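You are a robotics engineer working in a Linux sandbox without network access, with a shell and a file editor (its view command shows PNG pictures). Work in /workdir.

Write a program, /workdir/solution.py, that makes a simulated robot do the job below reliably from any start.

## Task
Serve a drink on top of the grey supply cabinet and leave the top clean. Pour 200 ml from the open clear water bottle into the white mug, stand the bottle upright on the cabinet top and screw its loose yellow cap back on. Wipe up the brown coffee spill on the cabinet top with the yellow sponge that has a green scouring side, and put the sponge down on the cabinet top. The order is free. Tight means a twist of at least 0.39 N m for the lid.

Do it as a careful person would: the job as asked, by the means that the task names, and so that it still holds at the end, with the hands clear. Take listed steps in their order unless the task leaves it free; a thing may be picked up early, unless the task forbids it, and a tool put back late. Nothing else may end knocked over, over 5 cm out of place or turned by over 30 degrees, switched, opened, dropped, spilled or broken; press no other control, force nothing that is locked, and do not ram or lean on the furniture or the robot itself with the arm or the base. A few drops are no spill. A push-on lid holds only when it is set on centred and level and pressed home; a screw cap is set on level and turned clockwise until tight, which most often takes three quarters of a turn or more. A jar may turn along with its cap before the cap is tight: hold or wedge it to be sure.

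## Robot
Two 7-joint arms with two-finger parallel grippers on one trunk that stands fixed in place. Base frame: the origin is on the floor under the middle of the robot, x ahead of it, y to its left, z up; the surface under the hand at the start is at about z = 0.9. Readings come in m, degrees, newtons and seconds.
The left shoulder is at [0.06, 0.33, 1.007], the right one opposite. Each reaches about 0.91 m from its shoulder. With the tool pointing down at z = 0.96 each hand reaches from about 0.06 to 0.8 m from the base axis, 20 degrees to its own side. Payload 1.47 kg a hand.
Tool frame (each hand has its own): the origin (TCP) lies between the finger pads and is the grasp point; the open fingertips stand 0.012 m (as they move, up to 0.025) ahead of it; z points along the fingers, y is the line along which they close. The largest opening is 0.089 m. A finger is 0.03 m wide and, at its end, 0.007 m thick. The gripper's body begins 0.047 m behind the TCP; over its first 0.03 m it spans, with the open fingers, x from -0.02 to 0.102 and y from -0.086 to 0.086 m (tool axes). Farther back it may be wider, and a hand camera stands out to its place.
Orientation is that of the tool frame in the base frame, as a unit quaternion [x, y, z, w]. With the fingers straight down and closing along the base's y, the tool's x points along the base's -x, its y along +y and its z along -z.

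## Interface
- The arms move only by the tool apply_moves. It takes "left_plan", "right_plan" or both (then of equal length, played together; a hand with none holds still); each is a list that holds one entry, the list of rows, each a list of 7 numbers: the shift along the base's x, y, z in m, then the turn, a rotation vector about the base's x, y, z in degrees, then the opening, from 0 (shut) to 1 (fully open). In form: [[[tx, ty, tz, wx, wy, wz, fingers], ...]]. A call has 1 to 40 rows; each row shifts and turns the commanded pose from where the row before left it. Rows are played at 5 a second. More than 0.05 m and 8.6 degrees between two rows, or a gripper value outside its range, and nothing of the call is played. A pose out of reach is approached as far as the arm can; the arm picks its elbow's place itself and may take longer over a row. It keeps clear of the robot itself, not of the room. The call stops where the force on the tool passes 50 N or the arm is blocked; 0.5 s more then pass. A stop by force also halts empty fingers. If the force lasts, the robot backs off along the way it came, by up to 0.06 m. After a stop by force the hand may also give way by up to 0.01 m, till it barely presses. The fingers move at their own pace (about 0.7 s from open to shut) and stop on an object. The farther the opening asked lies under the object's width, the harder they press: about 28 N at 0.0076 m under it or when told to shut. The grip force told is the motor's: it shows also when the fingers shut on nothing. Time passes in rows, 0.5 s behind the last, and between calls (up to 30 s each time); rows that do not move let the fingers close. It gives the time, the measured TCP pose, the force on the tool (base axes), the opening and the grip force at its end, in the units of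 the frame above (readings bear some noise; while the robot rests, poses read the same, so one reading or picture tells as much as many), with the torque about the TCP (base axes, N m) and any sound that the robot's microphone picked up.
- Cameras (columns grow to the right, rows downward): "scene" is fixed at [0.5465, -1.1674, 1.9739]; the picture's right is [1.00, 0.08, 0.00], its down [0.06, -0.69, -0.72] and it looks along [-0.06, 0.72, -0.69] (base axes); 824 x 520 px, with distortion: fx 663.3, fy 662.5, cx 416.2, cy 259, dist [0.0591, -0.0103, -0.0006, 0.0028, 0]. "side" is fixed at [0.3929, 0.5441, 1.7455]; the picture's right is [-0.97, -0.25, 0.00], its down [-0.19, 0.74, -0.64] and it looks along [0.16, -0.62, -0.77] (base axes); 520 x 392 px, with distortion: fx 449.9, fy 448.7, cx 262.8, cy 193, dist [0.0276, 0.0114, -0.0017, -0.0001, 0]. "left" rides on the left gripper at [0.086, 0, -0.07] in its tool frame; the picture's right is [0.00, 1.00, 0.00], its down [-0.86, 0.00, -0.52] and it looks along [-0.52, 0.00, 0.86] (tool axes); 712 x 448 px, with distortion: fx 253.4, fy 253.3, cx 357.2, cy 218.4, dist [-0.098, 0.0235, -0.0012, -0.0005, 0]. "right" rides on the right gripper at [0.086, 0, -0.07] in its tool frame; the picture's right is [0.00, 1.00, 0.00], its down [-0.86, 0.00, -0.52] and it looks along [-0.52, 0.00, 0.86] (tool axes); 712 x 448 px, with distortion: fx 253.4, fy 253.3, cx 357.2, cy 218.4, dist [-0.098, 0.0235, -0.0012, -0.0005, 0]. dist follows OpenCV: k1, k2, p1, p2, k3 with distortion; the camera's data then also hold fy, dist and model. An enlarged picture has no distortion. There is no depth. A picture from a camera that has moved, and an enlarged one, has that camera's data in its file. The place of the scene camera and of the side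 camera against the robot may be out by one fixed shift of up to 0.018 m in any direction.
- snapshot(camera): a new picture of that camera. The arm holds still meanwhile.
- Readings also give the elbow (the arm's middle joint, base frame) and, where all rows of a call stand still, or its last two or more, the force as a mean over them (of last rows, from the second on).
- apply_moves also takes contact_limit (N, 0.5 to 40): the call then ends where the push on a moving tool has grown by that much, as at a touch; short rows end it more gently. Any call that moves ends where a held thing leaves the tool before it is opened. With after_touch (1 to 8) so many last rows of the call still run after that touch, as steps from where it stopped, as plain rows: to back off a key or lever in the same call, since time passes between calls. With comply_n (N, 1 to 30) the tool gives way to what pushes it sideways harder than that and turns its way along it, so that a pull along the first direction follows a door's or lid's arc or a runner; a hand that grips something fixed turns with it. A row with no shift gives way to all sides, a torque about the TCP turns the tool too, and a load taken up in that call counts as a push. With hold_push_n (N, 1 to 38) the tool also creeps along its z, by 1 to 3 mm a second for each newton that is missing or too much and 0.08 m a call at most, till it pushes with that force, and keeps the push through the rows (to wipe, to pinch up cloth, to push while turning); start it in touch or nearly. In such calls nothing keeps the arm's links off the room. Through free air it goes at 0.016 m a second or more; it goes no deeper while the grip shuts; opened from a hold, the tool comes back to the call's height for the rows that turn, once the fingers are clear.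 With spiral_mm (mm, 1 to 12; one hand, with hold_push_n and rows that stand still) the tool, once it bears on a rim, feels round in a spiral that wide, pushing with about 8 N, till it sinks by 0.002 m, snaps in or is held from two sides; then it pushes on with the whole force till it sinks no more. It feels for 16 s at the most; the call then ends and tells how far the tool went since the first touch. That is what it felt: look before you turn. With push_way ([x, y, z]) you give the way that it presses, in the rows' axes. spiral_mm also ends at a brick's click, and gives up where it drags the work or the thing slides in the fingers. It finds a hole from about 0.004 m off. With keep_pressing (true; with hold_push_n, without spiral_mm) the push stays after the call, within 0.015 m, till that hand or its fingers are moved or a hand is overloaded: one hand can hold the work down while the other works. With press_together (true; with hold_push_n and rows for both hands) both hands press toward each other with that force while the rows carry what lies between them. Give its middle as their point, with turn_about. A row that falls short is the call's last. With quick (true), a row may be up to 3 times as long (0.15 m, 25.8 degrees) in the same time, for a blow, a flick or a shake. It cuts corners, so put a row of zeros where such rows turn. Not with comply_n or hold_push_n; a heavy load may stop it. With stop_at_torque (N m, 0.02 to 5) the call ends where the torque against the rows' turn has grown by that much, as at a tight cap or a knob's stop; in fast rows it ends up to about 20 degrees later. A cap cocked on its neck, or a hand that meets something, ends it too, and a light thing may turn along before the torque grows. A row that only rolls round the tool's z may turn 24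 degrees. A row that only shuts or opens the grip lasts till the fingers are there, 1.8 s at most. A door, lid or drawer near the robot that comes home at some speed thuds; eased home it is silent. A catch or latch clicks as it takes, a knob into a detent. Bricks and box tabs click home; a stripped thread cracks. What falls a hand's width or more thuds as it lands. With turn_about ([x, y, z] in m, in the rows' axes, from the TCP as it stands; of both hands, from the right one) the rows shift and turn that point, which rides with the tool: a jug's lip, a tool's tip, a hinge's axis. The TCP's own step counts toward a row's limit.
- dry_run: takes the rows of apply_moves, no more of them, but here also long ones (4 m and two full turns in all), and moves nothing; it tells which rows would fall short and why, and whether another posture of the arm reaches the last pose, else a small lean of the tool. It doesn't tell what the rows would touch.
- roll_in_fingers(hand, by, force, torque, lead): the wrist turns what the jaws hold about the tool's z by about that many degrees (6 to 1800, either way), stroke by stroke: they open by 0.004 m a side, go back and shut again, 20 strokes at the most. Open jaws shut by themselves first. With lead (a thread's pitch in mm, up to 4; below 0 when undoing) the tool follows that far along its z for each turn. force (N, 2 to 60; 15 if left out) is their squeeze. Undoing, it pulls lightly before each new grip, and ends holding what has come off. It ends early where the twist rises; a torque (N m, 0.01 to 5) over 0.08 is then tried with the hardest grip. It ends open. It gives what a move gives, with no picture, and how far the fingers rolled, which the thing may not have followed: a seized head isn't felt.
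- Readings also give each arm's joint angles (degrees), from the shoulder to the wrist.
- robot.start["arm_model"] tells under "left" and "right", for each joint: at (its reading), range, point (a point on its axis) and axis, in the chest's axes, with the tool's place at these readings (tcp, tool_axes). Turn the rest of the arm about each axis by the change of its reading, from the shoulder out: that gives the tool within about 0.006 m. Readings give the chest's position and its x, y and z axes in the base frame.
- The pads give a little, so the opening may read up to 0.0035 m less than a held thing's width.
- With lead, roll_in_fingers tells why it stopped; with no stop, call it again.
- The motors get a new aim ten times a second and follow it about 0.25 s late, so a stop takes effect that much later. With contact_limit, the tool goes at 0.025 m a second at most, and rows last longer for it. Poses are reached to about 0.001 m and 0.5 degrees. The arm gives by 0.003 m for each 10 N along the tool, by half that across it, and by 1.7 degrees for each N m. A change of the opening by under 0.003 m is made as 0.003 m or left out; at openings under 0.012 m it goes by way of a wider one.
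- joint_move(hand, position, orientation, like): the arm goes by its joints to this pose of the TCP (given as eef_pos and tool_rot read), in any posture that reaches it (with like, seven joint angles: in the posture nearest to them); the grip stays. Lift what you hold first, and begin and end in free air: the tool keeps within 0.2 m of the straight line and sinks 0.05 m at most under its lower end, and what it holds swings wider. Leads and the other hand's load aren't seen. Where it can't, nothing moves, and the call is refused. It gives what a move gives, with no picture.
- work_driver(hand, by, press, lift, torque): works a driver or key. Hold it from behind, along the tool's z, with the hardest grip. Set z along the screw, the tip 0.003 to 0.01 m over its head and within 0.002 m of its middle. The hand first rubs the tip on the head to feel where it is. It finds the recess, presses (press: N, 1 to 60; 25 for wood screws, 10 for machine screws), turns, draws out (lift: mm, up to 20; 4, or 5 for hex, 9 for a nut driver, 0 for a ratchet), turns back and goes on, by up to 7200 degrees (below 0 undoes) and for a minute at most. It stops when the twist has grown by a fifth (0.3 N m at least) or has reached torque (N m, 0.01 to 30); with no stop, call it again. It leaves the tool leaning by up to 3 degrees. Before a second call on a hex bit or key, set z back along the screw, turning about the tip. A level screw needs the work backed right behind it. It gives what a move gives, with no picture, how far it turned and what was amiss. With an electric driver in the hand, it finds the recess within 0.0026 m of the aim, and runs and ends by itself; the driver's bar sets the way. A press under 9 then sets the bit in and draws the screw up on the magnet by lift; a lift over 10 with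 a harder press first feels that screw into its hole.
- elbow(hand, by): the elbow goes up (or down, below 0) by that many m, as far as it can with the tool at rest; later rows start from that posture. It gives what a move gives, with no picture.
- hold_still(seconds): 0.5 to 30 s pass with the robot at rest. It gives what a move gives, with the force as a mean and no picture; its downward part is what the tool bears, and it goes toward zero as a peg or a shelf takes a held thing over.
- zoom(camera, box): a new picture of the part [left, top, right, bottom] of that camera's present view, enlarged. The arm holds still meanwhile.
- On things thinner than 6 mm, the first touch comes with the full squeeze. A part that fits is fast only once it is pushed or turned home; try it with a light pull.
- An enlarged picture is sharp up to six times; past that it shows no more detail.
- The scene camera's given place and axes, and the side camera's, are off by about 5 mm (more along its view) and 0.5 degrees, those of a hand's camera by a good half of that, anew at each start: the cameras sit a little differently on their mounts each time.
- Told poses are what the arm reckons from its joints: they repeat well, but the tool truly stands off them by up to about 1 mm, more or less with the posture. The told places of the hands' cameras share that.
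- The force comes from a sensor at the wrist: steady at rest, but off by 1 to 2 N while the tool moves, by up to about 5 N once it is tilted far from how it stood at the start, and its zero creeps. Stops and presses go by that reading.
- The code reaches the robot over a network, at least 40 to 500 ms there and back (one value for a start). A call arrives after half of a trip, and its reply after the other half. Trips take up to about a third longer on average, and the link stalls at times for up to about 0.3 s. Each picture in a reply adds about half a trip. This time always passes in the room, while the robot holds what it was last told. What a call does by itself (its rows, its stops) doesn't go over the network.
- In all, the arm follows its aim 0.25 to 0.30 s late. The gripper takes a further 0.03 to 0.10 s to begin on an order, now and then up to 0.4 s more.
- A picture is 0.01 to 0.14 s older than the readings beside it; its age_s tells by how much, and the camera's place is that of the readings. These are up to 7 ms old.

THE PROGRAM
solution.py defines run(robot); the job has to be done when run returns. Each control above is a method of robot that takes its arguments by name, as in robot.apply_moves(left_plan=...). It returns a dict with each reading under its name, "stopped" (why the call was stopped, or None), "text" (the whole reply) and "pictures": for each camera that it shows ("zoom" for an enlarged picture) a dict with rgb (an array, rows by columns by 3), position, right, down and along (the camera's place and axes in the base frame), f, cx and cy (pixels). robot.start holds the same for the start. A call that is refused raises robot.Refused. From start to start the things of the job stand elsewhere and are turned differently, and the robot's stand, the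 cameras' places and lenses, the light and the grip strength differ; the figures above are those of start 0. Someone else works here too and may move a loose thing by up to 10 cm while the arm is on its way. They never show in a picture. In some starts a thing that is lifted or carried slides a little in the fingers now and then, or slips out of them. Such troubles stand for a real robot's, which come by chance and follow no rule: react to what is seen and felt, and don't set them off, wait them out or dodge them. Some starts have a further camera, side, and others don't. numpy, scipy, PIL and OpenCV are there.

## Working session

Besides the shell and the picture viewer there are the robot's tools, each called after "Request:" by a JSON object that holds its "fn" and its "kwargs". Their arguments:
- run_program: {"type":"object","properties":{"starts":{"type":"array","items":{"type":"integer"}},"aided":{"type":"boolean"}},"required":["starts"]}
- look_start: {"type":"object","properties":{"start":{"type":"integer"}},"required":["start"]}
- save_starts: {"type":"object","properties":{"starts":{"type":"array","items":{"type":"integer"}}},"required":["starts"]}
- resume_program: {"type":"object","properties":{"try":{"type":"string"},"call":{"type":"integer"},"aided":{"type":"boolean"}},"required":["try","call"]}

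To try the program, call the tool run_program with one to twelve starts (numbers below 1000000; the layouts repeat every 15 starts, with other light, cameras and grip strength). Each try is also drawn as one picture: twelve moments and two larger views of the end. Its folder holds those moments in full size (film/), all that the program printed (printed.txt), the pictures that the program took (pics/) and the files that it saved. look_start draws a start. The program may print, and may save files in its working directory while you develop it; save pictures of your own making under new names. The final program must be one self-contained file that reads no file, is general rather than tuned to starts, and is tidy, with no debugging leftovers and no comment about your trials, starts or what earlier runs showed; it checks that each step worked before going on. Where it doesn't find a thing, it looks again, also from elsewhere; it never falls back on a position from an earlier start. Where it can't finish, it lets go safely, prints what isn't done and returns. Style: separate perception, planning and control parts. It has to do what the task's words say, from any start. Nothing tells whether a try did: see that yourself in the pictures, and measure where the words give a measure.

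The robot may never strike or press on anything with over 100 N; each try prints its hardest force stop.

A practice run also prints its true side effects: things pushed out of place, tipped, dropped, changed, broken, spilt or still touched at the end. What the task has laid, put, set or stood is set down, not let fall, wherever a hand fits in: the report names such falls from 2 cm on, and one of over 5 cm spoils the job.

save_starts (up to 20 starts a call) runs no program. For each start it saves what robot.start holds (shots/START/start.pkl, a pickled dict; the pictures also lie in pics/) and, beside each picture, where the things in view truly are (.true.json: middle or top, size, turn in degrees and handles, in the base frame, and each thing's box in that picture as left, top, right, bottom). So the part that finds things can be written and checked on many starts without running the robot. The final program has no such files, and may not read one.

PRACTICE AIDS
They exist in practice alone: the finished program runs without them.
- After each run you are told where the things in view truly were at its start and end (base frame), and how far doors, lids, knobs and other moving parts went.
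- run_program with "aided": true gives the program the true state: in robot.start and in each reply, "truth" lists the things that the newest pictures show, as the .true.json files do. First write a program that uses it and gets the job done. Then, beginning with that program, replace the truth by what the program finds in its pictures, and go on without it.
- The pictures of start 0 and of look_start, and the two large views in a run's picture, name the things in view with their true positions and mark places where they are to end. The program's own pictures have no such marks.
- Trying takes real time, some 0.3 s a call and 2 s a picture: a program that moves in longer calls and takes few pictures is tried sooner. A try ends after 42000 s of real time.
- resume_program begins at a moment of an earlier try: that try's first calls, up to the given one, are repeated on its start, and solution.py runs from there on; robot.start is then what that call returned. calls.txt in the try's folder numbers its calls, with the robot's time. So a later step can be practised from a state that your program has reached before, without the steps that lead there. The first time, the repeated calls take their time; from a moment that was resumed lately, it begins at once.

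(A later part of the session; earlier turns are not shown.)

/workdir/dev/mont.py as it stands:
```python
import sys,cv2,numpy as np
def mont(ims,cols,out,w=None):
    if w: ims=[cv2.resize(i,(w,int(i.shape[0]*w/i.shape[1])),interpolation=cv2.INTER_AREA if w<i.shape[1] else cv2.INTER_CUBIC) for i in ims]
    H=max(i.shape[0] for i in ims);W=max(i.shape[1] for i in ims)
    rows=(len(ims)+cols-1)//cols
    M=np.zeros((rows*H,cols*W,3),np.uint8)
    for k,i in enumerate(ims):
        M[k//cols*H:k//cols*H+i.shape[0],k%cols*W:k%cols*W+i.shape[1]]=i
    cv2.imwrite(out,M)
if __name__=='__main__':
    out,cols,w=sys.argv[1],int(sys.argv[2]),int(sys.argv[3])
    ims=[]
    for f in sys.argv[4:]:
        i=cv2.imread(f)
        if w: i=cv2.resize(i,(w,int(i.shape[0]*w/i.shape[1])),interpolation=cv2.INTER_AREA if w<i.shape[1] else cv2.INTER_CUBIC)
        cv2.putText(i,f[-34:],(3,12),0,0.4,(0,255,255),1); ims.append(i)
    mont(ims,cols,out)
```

View /workdir/view/a.png

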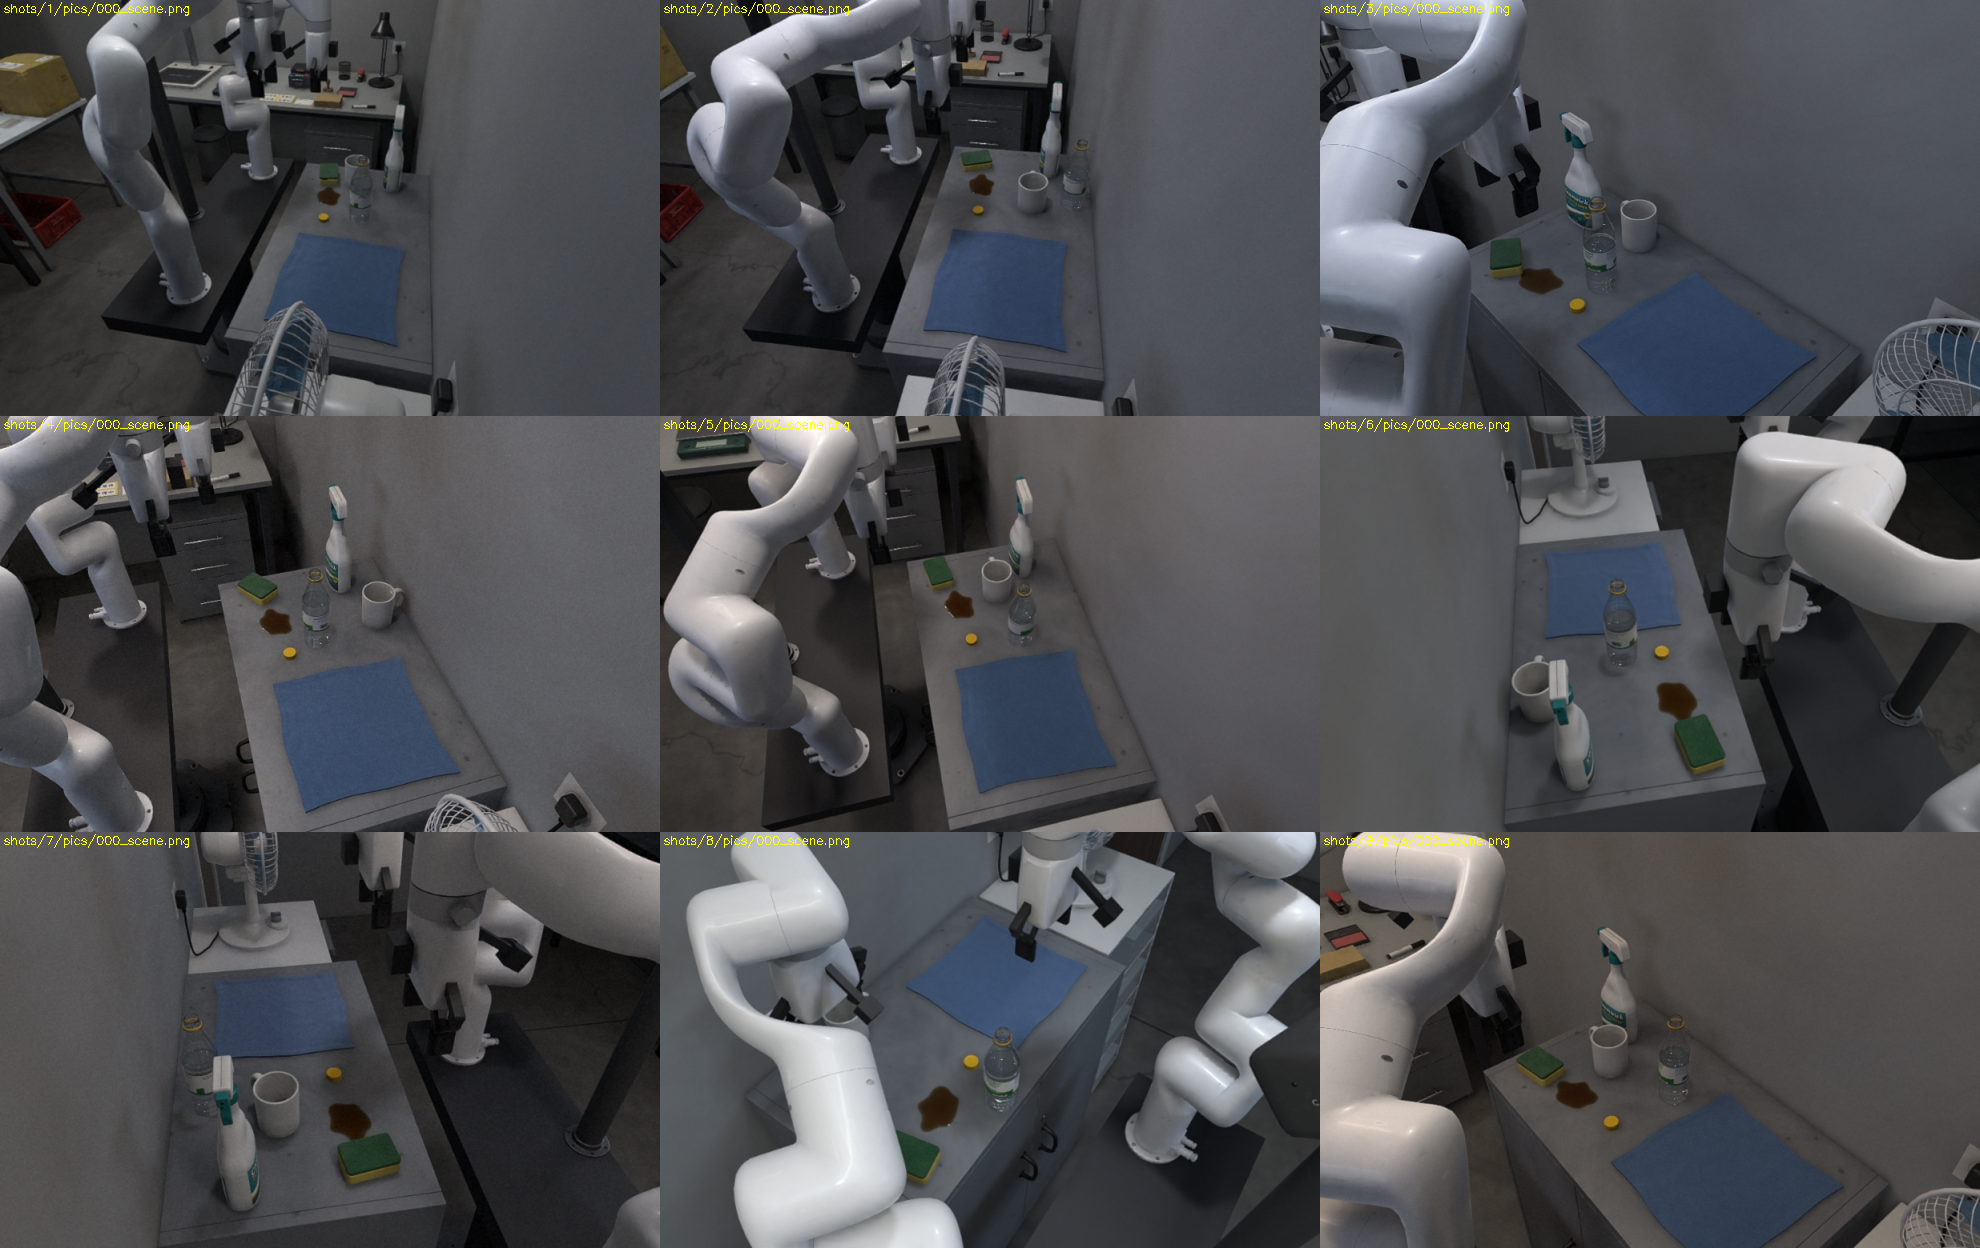

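View /workdir/view/b.png

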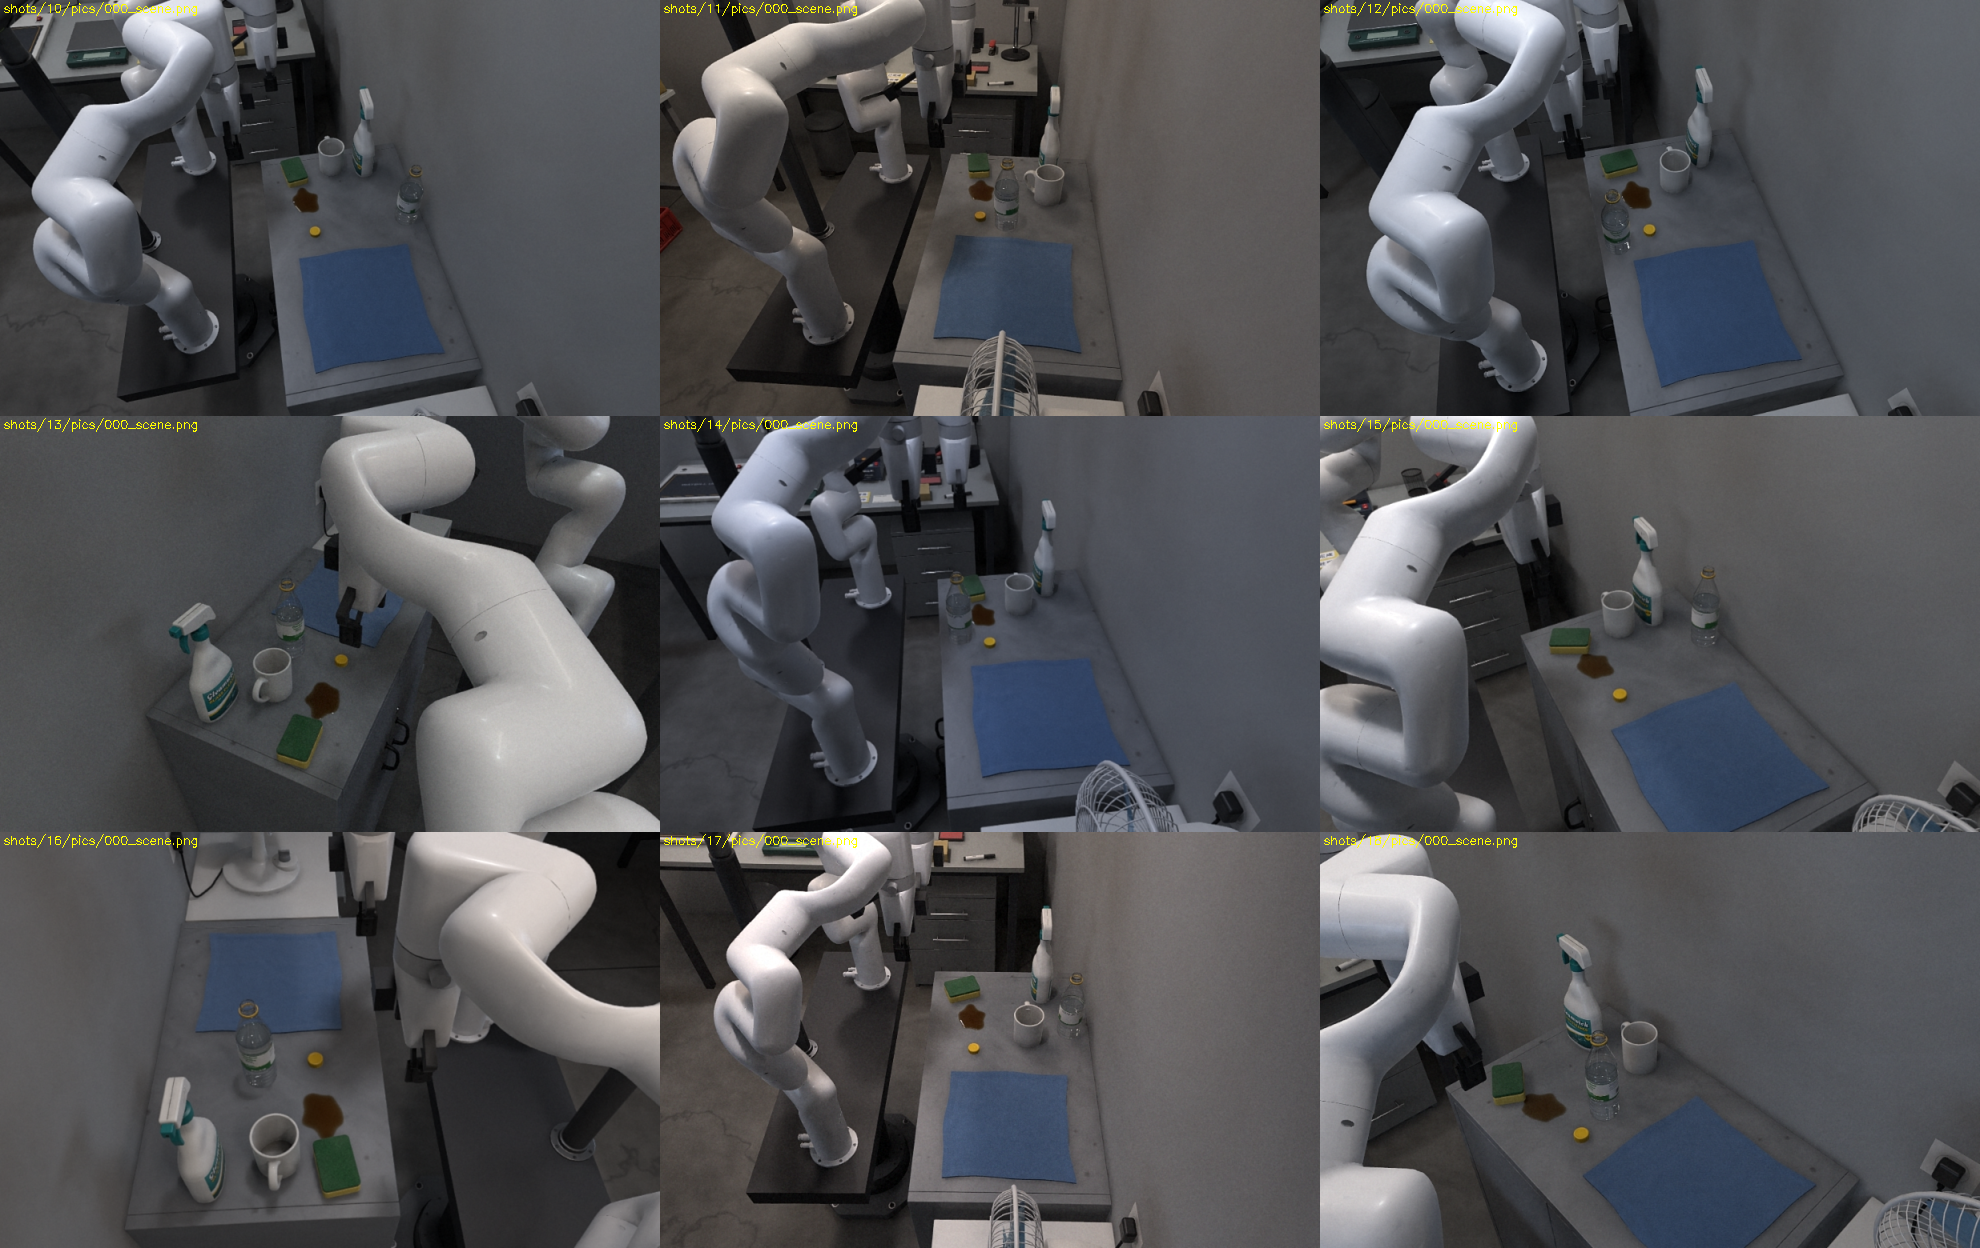

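```bash
cd /workdir; cat > solution.py <<'E'
import numpy as np, os, time
def run(robot):
    print(os.getcwd(), [a for a in dir(robot) if not a.startswith('_')])
    print(robot.start.keys())
    print(robot.start.get('truth'))
    r=robot.apply_moves(right_plan=[[[0.01,0,0.01,0,0,0,1]]*4])
    print({k:(v if k not in('pictures','truth','text') else (list(v) if k=='pictures' else '..')) for k,v in r.items()})
    r=robot.dry_run(right_plan=[[[0.0,-0.2,-0.2,0,0,0,1],[0,0,0,0,-90,0,1]]])
    print({k:v for k,v in r.items() if k!='truth'})
    r=robot.dry_run(right_plan=[[[0.8,-0.2,-0.2,0,0,0,1]]])
    print({k:v for k,v in r.items() if k!='truth'})
    for i in range(6):
        r=robot.hold_still(seconds=[0.5,0.5,2,2,30,30][i]); print(r['t'],r['right_force'],r['right_ft_torque'],r['left_force'])
    print(r['text'])
    r=robot.zoom(camera='right',box=[330,260,470,400])
    print(r.keys(), {k:(v if k!='rgb' else v.shape) for k,v in r['pictures']['zoom'].items()})
    r=robot.zoom(camera='right',box=[330,140,390,200])
    r=robot.zoom(camera='scene',box=[490,180,580,280])
    r=robot.zoom(camera='scene',box=[310,60,430,200])
    r=robot.snapshot(camera='left'); print(r.keys(), r['text'])
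E
```

```text
(no output)
```

Request:
{"fn": "run_program", "kwargs": {"starts": [0], "aided": true}}

```text
start 0: the program ran to its end; ended at 75 s after 14 calls; force stops 0; side effects: sponge was laid on the spill, not wiped over it; picture: runs/002_start0/film.png
truly, at the start (base frame, m): water bottle middle [0.696, -0.046, 1.006], turned 36.0 degrees; mug middle [0.527, 0.111, 0.947], turned 98.0 degrees; supply cabinet top top [0.523, -0.18, 0.9], turned -90.0 degrees; sponge middle [0.397, 0.094, 0.916]; spray bottle trigger middle [0.62, 0.147, 1.125], turned to -0.0 degrees (shut 0.0, open 20.0); lid middle [0.43, -0.12, 0.906], turned 90.0 degrees; spray bottle middle [0.62, 0.11, 1.035], turned -90.0 degrees; dust cloth middle [0.519, -0.349, 0.903], its own corners [[0.674, -0.508, 0.903], [0.677, -0.205, 0.903], [0.373, -0.197, 0.904], [0.371, -0.499, 0.904]], 100% lying open
truly, at the end (base frame, m): water bottle middle [0.696, -0.046, 1.006], turned 36.0 degrees; mug middle [0.527, 0.111, 0.947], turned 98.0 degrees; supply cabinet top top [0.523, -0.18, 0.9], turned -90.0 degrees; sponge middle [0.397, 0.094, 0.916]; spray bottle trigger middle [0.62, 0.147, 1.125], turned to -0.0 degrees (shut 0.0, open 20.0); lid middle [0.43, -0.12, 0.906], turned 90.0 degrees; spray bottle middle [0.62, 0.11, 1.035], turned -90.0 degrees; dust cloth middle [0.519, -0.349, 0.903], its own corners [[0.674, -0.508, 0.903], [0.677, -0.205, 0.903], [0.373, -0.197, 0.904], [0.371, -0.499, 0.904]], 100% lying open
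truly, parts that move: spray bottle trigger turns from 0 (shut) to 20 (open) degrees: -0 at the start, -0 to -0 on the way, -0 at the end
pos': [0.4115, -0.1235, 1.2638], 'right_tool_rot': [0.0, 1.0, 0.0, 0.0], 'right_force': [0.4, 0.2, 0.1], 'right_ft_torque': [-0.03, 0.05, 0.0], 'right_gripper_width': 0.0887, 'right_gripper_force': 0.2, 'right_joint angles': [51.9, -0.4, -21.3, 66.3, -0.1, 114.1, -149.4], 'right_elbow': [0.104, -0.305, 1.3], "right joints allow a turn about the tool's z of": [320.0, -20.0], 'chest position': [-0.0, -0.0, 1.007], 'chest axes': [[1.0, 0.0, 0.0], [0.0, 1.0, 0.0], [0.0, 0.0, 1.0]], 'truth': '..', 'pictures': []}
{'stopped': None, 'text': 'every row is in reach', 'every row is in reach': '', 'pictures': {}}
{'stopped': None, 'text': 'right hand would fall short: row 1 (row 1: the arm is stretched; short by 0.693 m and 0.0 degrees; no clear posture reaches the last pose from here)', 'right hand would fall short': 'row 1 (row 1: the arm is stretched; short by 0.693 m and 0.0 degrees; no clear posture reaches the last pose from here)', 'pictures': {}}
3.6 [0.3, 0.2, 0.0] [-0.02, 0.05, 0.0] [0.0, 0.1, -0.1]
4.9 [0.4, 0.3, 0.1] [-0.04, 0.05, 0.0] [0.1, 0.1, -0.2]
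7.7 [0.4, 0.3, -0.1] [-0.04, 0.05, 0.0] [-0.1, 0.0, -0.2]
10.6 [0.2, 0.3, 0.0] [-0.05, 0.03, 0.0] [0.0, 0.1, 0.2]
41.4 [0.3, 0.4, 0.0] [-0.05, 0.04, 0.0] [-0.4, 0.2, -0.1]
72.2 [0.2, 0.2, 0.0] [-0.03, 0.02, 0.0] [0.1, -0.1, -0.2]
t: 72.2
left_eef_pos: [0.3456, 0.1844, 1.224]
left_tool_rot: [0.0, 1.0, 0.0, 0.0]
left_force: [0.1, -0.1, -0.2]
left_mean force: [-0.1, 0.01, -0.07]
left_ft_torque: [0.01, 0.02, 0.0]
left_gripper_width: 0.0887
left_gripper_force: 0.1
left_joint angles: [62.0, -24.8, -22.5, 95.1, -9.7, 107.8, -141.6]
left_elbow: [0.0408, 0.4089, 1.293]
right_eef_pos: [0.4114, -0.1232, 1.2636]
right_tool_rot: [0.0, 1.0, 0.0, 0.0]
right_force: [0.2, 0.2, 0.0]
right_mean force: [0.28, 0.31, -0.02]
right_ft_torque: [-0.03, 0.02, 0.0]
right_gripper_width: 0.0887
right_gripper_force: 0.1
right_joint angles: [51.9, -0.4, -21.2, 66.4, -0.2, 114.0, -149.4]
right_elbow: [0.104, -0.305, 1.3]
chest position: [-0.0, -0.0, 1.007]
chest axes: [[1.0, 0.0, 0.0], [0.0, 1.0, 0.0], [0.0, 0.0, 1.0]]
dict_keys(['stopped', 'text', '2.93 times; it has an f, cx and cy of its own', 'truth', 'pictures']) {'position': array([ 0.3252, -0.1234,  1.3324]), 'right': array([-2.6e-03,  1.0e+00, -3.0e-04]), 'down': array([0.8564, 0.0024, 0.5162]), 'along': array([ 0.5162,  0.0011, -0.8564]), 'f': 742.9, 'cx': 220.5, 'cy': -122.7, 'age_s': 0.087, 'rgb': (449, 712, 3)}
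dict_keys(['stopped', 'text', 'taken', 'truth', 'pictures']) taken
```

```bash
cd /workdir; ls -R runs/002_start0 | head -60; head -c 600 runs/002_start0/printed.txt; echo; cat runs/002_start0/calls.txt; python3 dev/mont.py view/a.png 2 0 runs/002_start0/pics/*zoom*.png
```

```text
runs/002_start0:
calls.txt
film
film.png
pics
printed.txt
solution.py

runs/002_start0/film:
00_0s.png
01_0s.png
02_8s.png
03_8s.png
04_8s.png
05_41s.png
06_41s.png
07_72s.png
08_72s.png
09_72s.png
10_75s.png
11_75s.png

runs/002_start0/pics:
000_left.json
000_left.png
000_right.json
000_right.png
000_scene.json
000_scene.png
000_side.json
000_side.png
013_zoom.json
013_zoom.png
014_zoom.json
014_zoom.png
015_zoom.json
015_zoom.png
016_zoom.json
016_zoom.png
017_left.json
017_left.png
/workdir/runs/002_start0 ['Refused', 'start']
dict_keys(['stopped', 'text', 't', 'left_eef_pos', 'left_tool_rot', 'left_force', 'left_ft_torque', 'left_gripper_width', 'left_gripper_force', 'left_joint angles', 'left_elbow', 'right_eef_pos', 'right_tool_rot', 'right_force', 'right_ft_torque', 'right_gripper_width', 'right_gripper_force', 'right_joint angles', 'right_elbow', 'chest position', 'chest axes', 'truth', 'pictures', 'arm_model'])
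[{'name': 'water bottle', 'centre': [0.696, -0.046, 1.006], 'size': [0.064, 0.064, 0.213], 'yaw': 36.0, 'tilt': 0, 'foot_top_z': [0.9, 1.113]}, {'name': 'mu
1 1.6 s apply_moves
2 1.9 s dry_run
3 2.2 s dry_run
4 3.6 s hold_still
5 4.9 s hold_still
6 7.7 s hold_still
7 10.6 s hold_still
8 41.4 s hold_still
9 72.2 s hold_still
10 72.5 s zoom
11 73.1 s zoom
12 73.6 s zoom
13 74.0 s zoom
14 74.7 s snapshot
```

View /workdir/view/a.png

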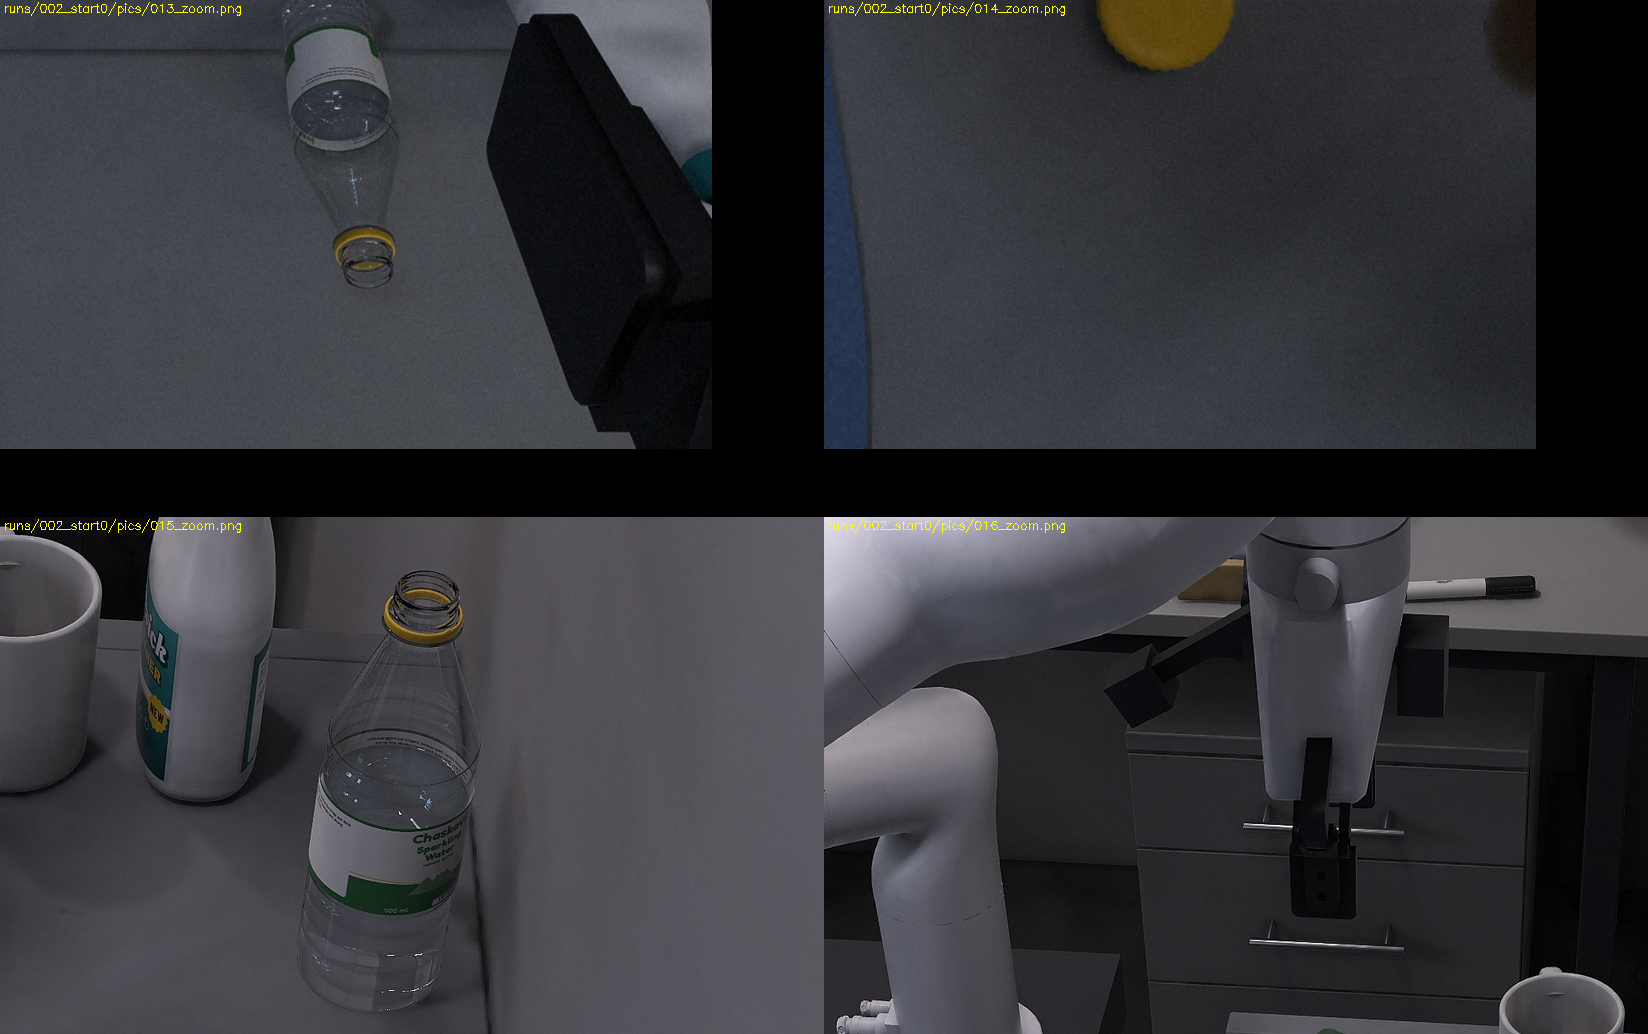

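```bash
cd /workdir
cat > dev/base.py <<'E'
import numpy as np, cv2, pickle, json, glob
from scipy.spatial.transform import Rotation as Rot
UP=np.array([0,0,1.])
def unit(v): v=np.asarray(v,float); return v/np.linalg.norm(v)
def rot(axis,deg): return Rot.from_rotvec(unit(axis)*np.radians(deg)).as_matrix()
def heading(deg): return np.array([np.cos(np.radians(deg)),np.sin(np.radians(deg)),0.])
def frame(z,x):
    z=unit(z); x=unit(np.asarray(x,float)-z*np.dot(x,z)); return np.column_stack([x,np.cross(z,x),z])
def down(cam_az=180): return frame(-UP,heading(cam_az))
def side(az,pitch=0,camup=True): 
    z=heading(az)*np.cos(np.radians(pitch))-UP*np.sin(np.radians(pitch)); return frame(z,UP if camup else -UP)
class Kin:
    def __init__(s,m,chest):
        s.at=np.radians(m['at']); s.lim=np.radians(m['range']); s.pt=np.array(m['point'])+chest
        s.ax=np.array([unit(a) for a in m['axis']]); s.tcp=np.array(m['tcp'])+chest
        s.R0=Rot.from_matrix(np.array(m['tool_axes']).T).as_matrix()
        s.K=np.array([np.cross(np.eye(3),a) for a in s.ax]); s.K2=s.K@s.K
    def fk(s,q):
        q=np.atleast_2d(q); n=len(q); d=q-s.at
        R=np.broadcast_to(np.eye(3),(n,3,3)); t=np.zeros((n,3)); P=np.empty((n,7,3)); A=np.empty((n,7,3))
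        for i in range(7):
            P[:,i]=R@s.pt[i]+t; A[:,i]=R@s.ax[i]
            R=R@(np.eye(3)+np.sin(d[:,i,None,None])*s.K[i]+(1-np.cos(d[:,i,None,None]))*s.K2[i])
            t=P[:,i]-R@s.pt[i]
        return R@s.tcp+t,R@s.R0,P,A
    def ik(s,p,R,q,it=40,margin=0.1):
        q=np.array(np.atleast_2d(q),float)
        for _ in range(it):
            pp,RR,P,A=s.fk(q)
            e=np.concatenate([p-pp,0.3*Rot.from_matrix(R@RR.transpose(0,2,1)).as_rotvec()],1)
            if np.abs(e).max()<1e-4: break
            J=np.concatenate([np.cross(A,pp[:,None]-P),0.3*A],2).transpose(0,2,1)
            dq=(J.transpose(0,2,1)@np.linalg.solve(J@J.transpose(0,2,1)+2e-4*np.eye(6),e[...,None]))[...,0]
            dq*=np.minimum(1,0.4/(np.abs(dq).max(1,keepdims=True)+1e-9))
            q=np.clip(q+dq,s.lim[:,0]+margin,s.lim[:,1]-margin)
        return q,np.linalg.norm(e,axis=1)
def load(s):
    d=pickle.load(open(f'/workdir/shots/{s}/start.pkl','rb')); th={}
    for f in glob.glob(f'/workdir/shots/{s}/pics/*.true.json'):
        for t in json.load(open(f))['things']: th[t['name']]=t
    return d,th
class Bot:
    def __init__(s,robot):
        s.r=robot; s.last=dict(robot.start); s.cmd={}; s.open={}; s.truth={}
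        s.kin={h:Kin(robot.start['arm_model'][h],np.array([0,0,1.007])) for h in('left','right')} if 'arm_model' in robot.start else None
        s.note(robot.start)
        for h in('left','right'): s.sync(h); s.open[h]=min(1,s.width(h)/0.0887) if s.last[h+'_gripper_force']<5 else 0
    def note(s,r):
        s.last.update(r)
        for t in r.get('truth') or []: s.truth[t['name']]=t
        return r
    def pose(s,h): return np.array(s.last[h+'_eef_pos']),Rot.from_quat(s.last[h+'_tool_rot']).as_matrix()
    def q(s,h): return np.array(s.last[h+'_joint angles'])
    def width(s,h): return s.last[h+'_gripper_width']
    def sync(s,h): s.cmd[h]=s.pose(h)
    def call(s,name,**k): return s.note(getattr(s.r,name)(**k))
    def rows(s,h,poses,v=0.04,w=7,opening=None):
        p,R=s.pose(h); rows=[]
        if opening is not None: s.open[h]=opening
        for p1,R1 in poses:
            dp=np.asarray(p1)-p; rv=np.degrees(Rot.from_matrix(R1@R.T).as_rotvec())
            n=max(1,int(np.ceil(max(np.linalg.norm(dp)/v,np.linalg.norm(rv)/w)-1e-6)))
            rows+=[[*map(float,dp/n),*map(float,rv/n),float(s.open[h])]]*n; p,R=np.asarray(p1),R1
        return rows
    def path(s,h,poses,v=0.04,w=7,opening=None,**k):
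        rows=s.rows(h,poses,v,w,opening)
        for i in range(0,len(rows),40):
            r=s.call('apply_moves',**{h+'_plan':[rows[i:i+40]]},**k)
            if r['stopped']: print('STOP',h,r['stopped']); break
        return r
    def move(s,h,p,R=None,**k):
        R=s.pose(h)[1] if R is None else R
        r=s.path(h,[(p,R)],**k); pp,RR=s.pose(h)
        print(h,'t',r['t'],'at',pp,'err %.4f %.2f'%(np.linalg.norm(pp-p),np.degrees(Rot.from_matrix(RR@R.T).magnitude())),s.q(h),'F',r[h+'_force'])
        return r
    def grip(s,h,o,n=1):
        s.open[h]=o; r=s.call('apply_moves',**{h+'_plan':[[[0,0,0,0,0,0,o]]*n]}); print(h,'grip',o,s.width(h),r[h+'_gripper_force']); return r
    def jmove(s,h,p,R,like=None):
        k={} if like is None else dict(like=[float(a) for a in like])
        r=s.call('joint_move',hand=h,position=[float(a) for a in p],orientation=[float(a) for a in Rot.from_matrix(R).as_quat()],**k); print(h,'jmove',r['t'],s.q(h),r['stopped']); return r
    def weigh(s,h,sec=3):
        r=s.call('hold_still',seconds=sec); return np.array(r[h+'_mean force'])
    def snap(s,c): return s.call('snapshot',camera=c)['pictures'][c]
    def zoom_at(s,c,p,size,pic=None):
        pic=pic or s.r.start['pictures'][c]
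        if c in('left','right'):
            tp,R=s.pose(c); pos=tp+R@[0.086,0,-0.07]; ax=np.array([R@[0,1,0],R@[-0.857,0,-0.516],R@[-0.516,0,0.857]])
        else: pos=pic['position']; ax=np.array([pic['right'],pic['down'],pic['along']])
        x=ax@(np.asarray(p)-pos); a=x[:2]/x[2]; r2=a@a; a=a*(1+pic['dist'][0]*r2+pic['dist'][1]*r2*r2)
        u,v=a*pic['f']+[pic['cx'],pic['cy']]; k=size/2/x[2]*pic['f']; H,W=pic['rgb'].shape[:2]
        return s.call('zoom',camera=c,box=[int(max(0,u-k)),int(max(0,v-k)),int(min(W,u+k)),int(min(H,v+k))])['pictures']['zoom']
E
cat > dev/e1.py <<'E'
from base import *
np.set_printoptions(precision=3,suppress=True,linewidth=200)
d,th=load(0); k=Kin(d['arm_model']['right'],np.array([0,0,1.007]))
print(k.fk(np.radians([51.9, -0.4, -21.3, 66.3, -0.1, 114.1, -149.4]))[:2])
p,R,P,A=k.fk(np.zeros(7)); print(p,R,P,A,sep='\n')
kl=Kin(d['arm_model']['left'],np.array([0,0,1.007])); p,R,P,A=kl.fk(np.zeros(7)); print(p,R,P,A,sep='\n')
rng=np.random.default_rng(0)
for b,az in [((0.696,-0.046),50),((0.54,-0.1),20),((0.54,-0.1),60),((0.345,-0.142),80),((0.345,-0.142),120),((0.527,0.02),10),((0.737,-0.16),10)]:
    q,e=k.ik(np.array([*b,1.02]),side(az),rng.uniform(k.lim[:,0],k.lim[:,1],(400,7)),80)
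    q=q[e<1e-3]; _,_,P,_=k.fk(q)
    ok=(q[:,1]>-0.5)&(np.abs(q[:,2])<1.7); q=q[ok];P=P[ok]
    print(b,az)
    for sg in(1,-1):
        m=q[:,5]*sg>0; o=np.argsort(np.abs(q[m,2]))[:40:13]
        for i in o: print('  ',np.degrees(q[m][i]).round(),'elbow',P[m][i,3],'wrist',P[m][i,4])
E
cd dev; python3 e1.py
```

```text
(array([[ 0.411, -0.123,  1.264]]), array([[[-1.   ,  0.001, -0.001],
        [ 0.001,  1.   ,  0.001],
        [ 0.001,  0.001, -1.   ]]]))
[[-0.041 -0.33   1.889]]
[[[-1.  0.  0.]
  [-0. -1. -0.]
  [ 0. -0.  1.]]]
[[[ 0.06  -0.33   1.007]
  [ 0.06  -0.33   1.007]
  [ 0.06  -0.33   1.3  ]
  [ 0.112 -0.33   1.3  ]
  [ 0.035 -0.33   1.643]
  [ 0.035 -0.33   1.643]
  [-0.041 -0.33   1.739]]]
[[[ 0.  0.  1.]
  [-0.  1.  0.]
  [ 0.  0.  1.]
  [-0.  1. -0.]
  [ 0. -0.  1.]
  [-0.  1.  0.]
  [ 0. -0.  1.]]]
[[-0.041  0.33   1.889]]
[[[-1.  0. -0.]
  [-0. -1. -0.]
  [-0. -0.  1.]]]
[[[ 0.06   0.33   1.007]
  [ 0.06   0.33   1.007]
  [ 0.06   0.33   1.3  ]
  [ 0.112  0.33   1.3  ]
  [ 0.035  0.33   1.643]
  [ 0.035  0.33   1.643]
  [-0.041  0.33   1.74 ]]]
[[[ 0.  0. -1.]
  [-0.  1.  0.]
  [ 0.  0. -1.]
  [-0.  1.  0.]
  [-0.  0. -1.]
  [-0.  1.  0.]
  [ 0.  0. -1.]]]
(0.696, -0.046) 50
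   [  13.   22.    3.  111.  134.   52. -149.] elbow [ 0.214 -0.293  1.259] wrist [ 0.507 -0.21   1.085]
   [  71.   42.  -66.  114.  149.   73. -126.] elbow [ 0.175 -0.146  1.211] wrist [ 0.49  -0.195  1.064]
   [-44.  62.  81. 101. 128.  13. 169.] elbow [ 0.286 -0.473  1.139] wrist [ 0.548 -0.244  1.095]
   [  81.   75.  -86.  117.  169.   84. -100.] elbow [ 0.157 -0.058  1.079] wrist [ 0.48  -0.187  1.034]
   [ 12.  44.  -5.  99. -47. -65.  29.] elbow [ 0.298 -0.283  1.18 ] wrist [ 0.565 -0.259  0.953]
   [-35.  65.  62. 109. -50. -34. -18.] elbow [ 0.311 -0.451  1.11 ] wrist [ 0.52  -0.22   0.947]
   [-42.  80.  80. 115. -25. -25. -58.] elbow [ 0.309 -0.487  1.05 ] wrist [ 0.488 -0.194  0.979]
   [-43.  85.  90.  92. 169.  -1. 106.] elbow [ 0.31  -0.489  1.032] wrist [ 0.593 -0.282  1.04 ]
(0.54, -0.1) 20
   [  54.  -10.  -26.  149. -169.   51.  168.] elbow [ 0.075 -0.349  1.304] wrist [ 0.313 -0.199  1.094]
   [ 36.  20.  -6. 150.  11. -79.  -0.] elbow [ 0.182 -0.247  1.266] wrist [ 0.308 -0.184  0.944]
   [ 74.  27. -48. 150.  10. -76.  18.] elbow [ 0.142 -0.181  1.251] wrist [ 0.316 -0.206  0.948]
   [ 95.  51. -75. 151.   6. -73.  47.] elbow [ 0.09  -0.091  1.182] wrist [ 0.327 -0.237  0.968]
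(0.54, -0.1) 60
   [   7.   -1.   -1.  142.  120.   68. -147.] elbow [ 0.107 -0.325  1.301] wrist [ 0.381 -0.293  1.084]
   [ -73.  111.   86.  135. -111.   12.    2.] elbow [ 0.188 -0.575  0.897] wrist [ 0.419 -0.315  0.944]
   [  93.  112.  -90.  149. -160.  113.  -69.] elbow [ 0.1   -0.057  0.896] wrist [ 0.355 -0.278  0.993]
   [  94.   77.  -94.  149.  166.  115. -100.] elbow [ 0.093 -0.042  1.075] wrist [ 0.352 -0.276  1.033]
   [ 19.  30. -20. 130. -57. -87.  23.] elbow [ 0.244 -0.284  1.236] wrist [ 0.443 -0.329  0.95 ]
   [ 25.  31. -27. 130. -56. -89.  25.] elbow [ 0.244 -0.269  1.233] wrist [ 0.445 -0.33   0.951]
   [ -68.   89.   88.  123. -164.   -6.   74.] elbow [ 0.217 -0.583  1.009] wrist [ 0.48  -0.35   0.999]
   [-68.  87.  95. 123. 164.  -6. 111.] elbow [ 0.216 -0.582  1.027] wrist [ 0.478 -0.349  1.047]
(0.345, -0.142) 80
   [ -18.  -25.    4.  166.   88.   94. -141.] elbow [-0.012 -0.303  1.294] wrist [ 0.255 -0.377  1.079]
   [  90.  112.  -74.  169. -121.  152.  -47.] elbow [ 0.109 -0.064  0.883] wrist [ 0.247 -0.375  0.968]
   [  90.  109.  -75.  169. -125.  154.  -50.] elbow [ 0.112 -0.058  0.898] wrist [ 0.245 -0.375  0.971]
   [  89.   93.  -89.  173. -169.  164.  -80.] elbow [ 0.119 -0.039  0.992] wrist [ 0.228 -0.372  1.007]
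   [-31.  17.  18. 155. -95. -85.   8.] elbow [ 0.184 -0.386  1.271] wrist [ 0.313 -0.387  0.945]
   [-91.  94.  97. 144. 169. -28. 106.] elbow [ 0.109 -0.623  0.993] wrist [ 0.374 -0.398  1.04 ]
(0.345, -0.142) 120
   [  -3.    8.   -5.  131.   60.  114. -146.] elbow [ 0.151 -0.339  1.29 ] wrist [ 0.431 -0.377  1.083]
   [  60.   24.  -73.  129.   68.  132. -154.] elbow [ 0.169 -0.241  1.269] wrist [ 0.439 -0.372  1.088]
   [ 65. 107. -88. 125. -77. 172.  -3.] elbow [ 0.227 -0.1    0.919] wrist [ 0.465 -0.358  0.944]
   [ 65. 112. -89. 126. -77. 168.  -6.] elbow [ 0.223 -0.107  0.896] wrist [ 0.462 -0.36   0.944]
   [ -31.   41.   35.  116. -129.  -89.   36.] elbow [ 0.268 -0.42   1.2  ] wrist [ 0.507 -0.333  0.958]
   [ -56.   80.   84.  110. -169.  -68.   80.] elbow [ 0.265 -0.541  1.05 ] wrist [ 0.533 -0.318  1.007]
(0.527, 0.02) 10
   [  56.    4.   -7.  135. -132.   59.  151.] elbow [ 0.106 -0.272  1.295] wrist [ 0.29  -0.059  1.087]
   [ -33.   35.   87.  139. -145.   82.  130.] elbow [ 0.233 -0.378  1.245] wrist [ 0.294 -0.08   1.068]
   [124.  91. -90. 119. 169.   5. -78.] elbow [-0.063 -0.059  1.   ] wrist [0.271 0.05  1.004]
   [ 128.   54.  -90.  127. -131.   21. -169.] elbow [-0.044 -0.11   1.179] wrist [ 0.282 -0.009  1.095]
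   [ 50.  31.   7. 127.  47. -77. -19.] elbow [ 0.18  -0.178  1.233] wrist [0.28  0.002 0.948]
   [ 19.  40.  44. 124.  39. -89. -36.] elbow [ 0.255 -0.226  1.207] wrist [0.276 0.021 0.958]
(0.737, -0.16) 10
   [ 16.  38.   2. 114.   8. -62.  -5.] elbow [ 0.272 -0.269  1.207] wrist [ 0.493 -0.197  0.944]
   [-10.  44.  36. 113.   8. -64. -28.] elbow [ 0.295 -0.341  1.19 ] wrist [ 0.488 -0.168  0.953]
   [-21.  52.  53. 112.   7. -65. -42.] elbow [ 0.308 -0.381  1.163] wrist [ 0.485 -0.152  0.964]
   [ 68.  92. -94. 115.  -3. -58.  96.] elbow [ 0.219 -0.079  0.999] wrist [ 0.507 -0.277  1.027]
```

```bash
cd /workdir; cat > solution.py <<'E'
import sys; sys.path.insert(0,'/workdir/dev')
from base import *
np.set_printoptions(precision=4,suppress=True,linewidth=200)
def run(robot):
    b=Bot(robot)
    B=np.array(b.truth['water bottle']['centre']); B[2]=0.9
    M=np.array(b.truth['mug']['centre']); M[2]=0.995
    b.move('left',[0.28,0.36,1.25])
    az=65;h=0.12;R=side(az);G=B+UP*h
    b.move('right',[0.42,-0.28,1.3])
    b.move('right',G-0.22*heading(az)+UP*0.12,R)
    b.move('right',G-0.22*heading(az)-UP*0.04,R)
    b.snap('right'); b.zoom_at('right',B+UP*0.11,0.24); b.zoom_at('right',B+UP*0.19,0.06)
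    b.zoom_at('scene',b.pose('right')[0]-0.1*heading(az),0.35);b.zoom_at('side',b.pose('right')[0]-0.1*heading(az),0.35)
    b.move('right',G-0.08*heading(az),R)
    b.move('right',G,R,v=0.02)
    print('w empty',b.weigh('right',5))
    b.grip('right',0,2)
    print('w grip',b.weigh('right',2))
    b.move('right',G+UP*0.02,R,v=0.01)
    print('w lift',b.weigh('right',5),b.truth['water bottle'])
    b.snap('right'); print(b.truth['water bottle'])
E
```

```text
(no output)
```

Request:
{"fn": "run_program", "kwargs": {"starts": [1], "aided": true}}

```text
start 1: the program ran to its end; ended at 30 s after 17 calls; force stops 0; side effects: water bottle is still touched; sponge was laid on the spill, not wiped over it; picture: runs/003_start1/film.png
truly, at the start (base frame, m): water bottle middle [0.537, -0.092, 1.006], turned 162.0 degrees; mug middle [0.501, 0.105, 0.947], turned 88.0 degrees; supply cabinet top top [0.523, -0.18, 0.9], turned -90.0 degrees; sponge middle [0.4, 0.11, 0.916]; spray bottle trigger middle [0.62, 0.147, 1.125], turned to -0.0 degrees (shut 0.0, open 20.0); spray bottle middle [0.62, 0.11, 1.035], turned -90.0 degrees; lid middle [0.43, -0.12, 0.906], turned 90.0 degrees
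truly, at the end (base frame, m): water bottle middle [0.538, -0.09, 1.026], turned 162.0 degrees; mug middle [0.501, 0.105, 0.947], turned 88.0 degrees; supply cabinet top top [0.523, -0.18, 0.9], turned -90.0 degrees; sponge middle [0.4, 0.11, 0.916]; lid middle [0.43, -0.12, 0.906], turned 90.0 degrees; spray bottle middle [0.62, 0.11, 1.035], turned -90.0 degrees; spray bottle trigger middle [0.62, 0.147, 1.125], turned to -0.0 degrees (shut 0.0, open 20.0); dust cloth middle [0.519, -0.349, 0.903], its own corners [[0.674, -0.508, 0.903], [0.677, -0.205, 0.903], [0.373, -0.197, 0.904], [0.371, -0.499, 0.904]], 100% lying open
truly, parts that move: spray bottle trigger turns from 0 (shut) to 20 (open) degrees: -0 at the start, -0 to -0 on the way, -0 at the end
left t 1.8 at [0.2798 0.3604 1.2497] err 0.0005 0.26 [  53.3  -44.3  -23.3   97.9  -19.   122.4 -154.4] F [0.3, -0.1, -0.3]
right t 3.6 at [ 0.4199 -0.2809  1.3   ] err 0.0009 0.11 [  34.4   -3.7  -24.2   62.    -1.7  121.5 -170.7] F [-0.3, 0.4, 0.3]
right t 8.2 at [ 0.4438 -0.2907  1.1399] err 0.0007 0.13 [   8.5  -28.5  -36.5  144.7   76.    81.  -119.9] F [-1.0, 4.2, -0.1]
right t 9.7 at [ 0.4435 -0.2914  0.9799] err 0.0005 0.18 [  12.2    0.3  -46.8  148.8   81.9   94.9 -149.4] F [-1.2, 4.3, -0.2]
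right t 11.7 at [ 0.5036 -0.1634  1.0204] err 0.0012 0.40 [  24.6   -5.3  -31.3  146.3  102.8   76.7 -143.7] F [-1.3, 4.1, 0.0]
right t 13.1 at [ 0.5365 -0.0929  1.0193] err 0.0012 0.05 [  30.2    1.1  -24.7  139.9  114.9   71.5 -144.8] F [-1.2, 3.8, -0.4]
w empty [-1.12  4.11 -0.26]
right grip 0 0.0549 23.8
w grip [-1.3   3.79  0.04]
right t 24.4 at [ 0.5371 -0.091   1.0399] err 0.0010 0.31 [  30.3   -1.6  -24.2  139.1  113.3   69.3 -142. ] F [-1.0, 4.3, -4.1]
w lift [-1.07  4.16 -4.23] {'name': 'water bottle', 'centre': [0.538, -0.09, 1.026], 'size': [0.064, 0.064, 0.213], 'yaw': 162.0, 'tilt': 0, 'foot_top_z': [0.919, 1.133]}
{'name': 'water bottle', 'centre': [0.538, -0.09, 1.026], 'size': [0.064, 0.064, 0.213], 'yaw': 162.0, 'tilt': 0, 'foot_top_z': [0.919, 1.133]}
```

```bash
cd /workdir; ls runs/003_start1/pics/*.png; python3 dev/mont.py view/a.png 3 660 $(ls runs/003_start1/pics/*.png | tail -n +5)
```

```text
runs/003_start1/pics/000_left.png
runs/003_start1/pics/000_right.png
runs/003_start1/pics/000_scene.png
runs/003_start1/pics/000_side.png
runs/003_start1/pics/006_right.png
runs/003_start1/pics/007_zoom.png
runs/003_start1/pics/008_zoom.png
runs/003_start1/pics/009_zoom.png
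runs/003_start1/pics/010_zoom.png
runs/003_start1/pics/021_right.png
```

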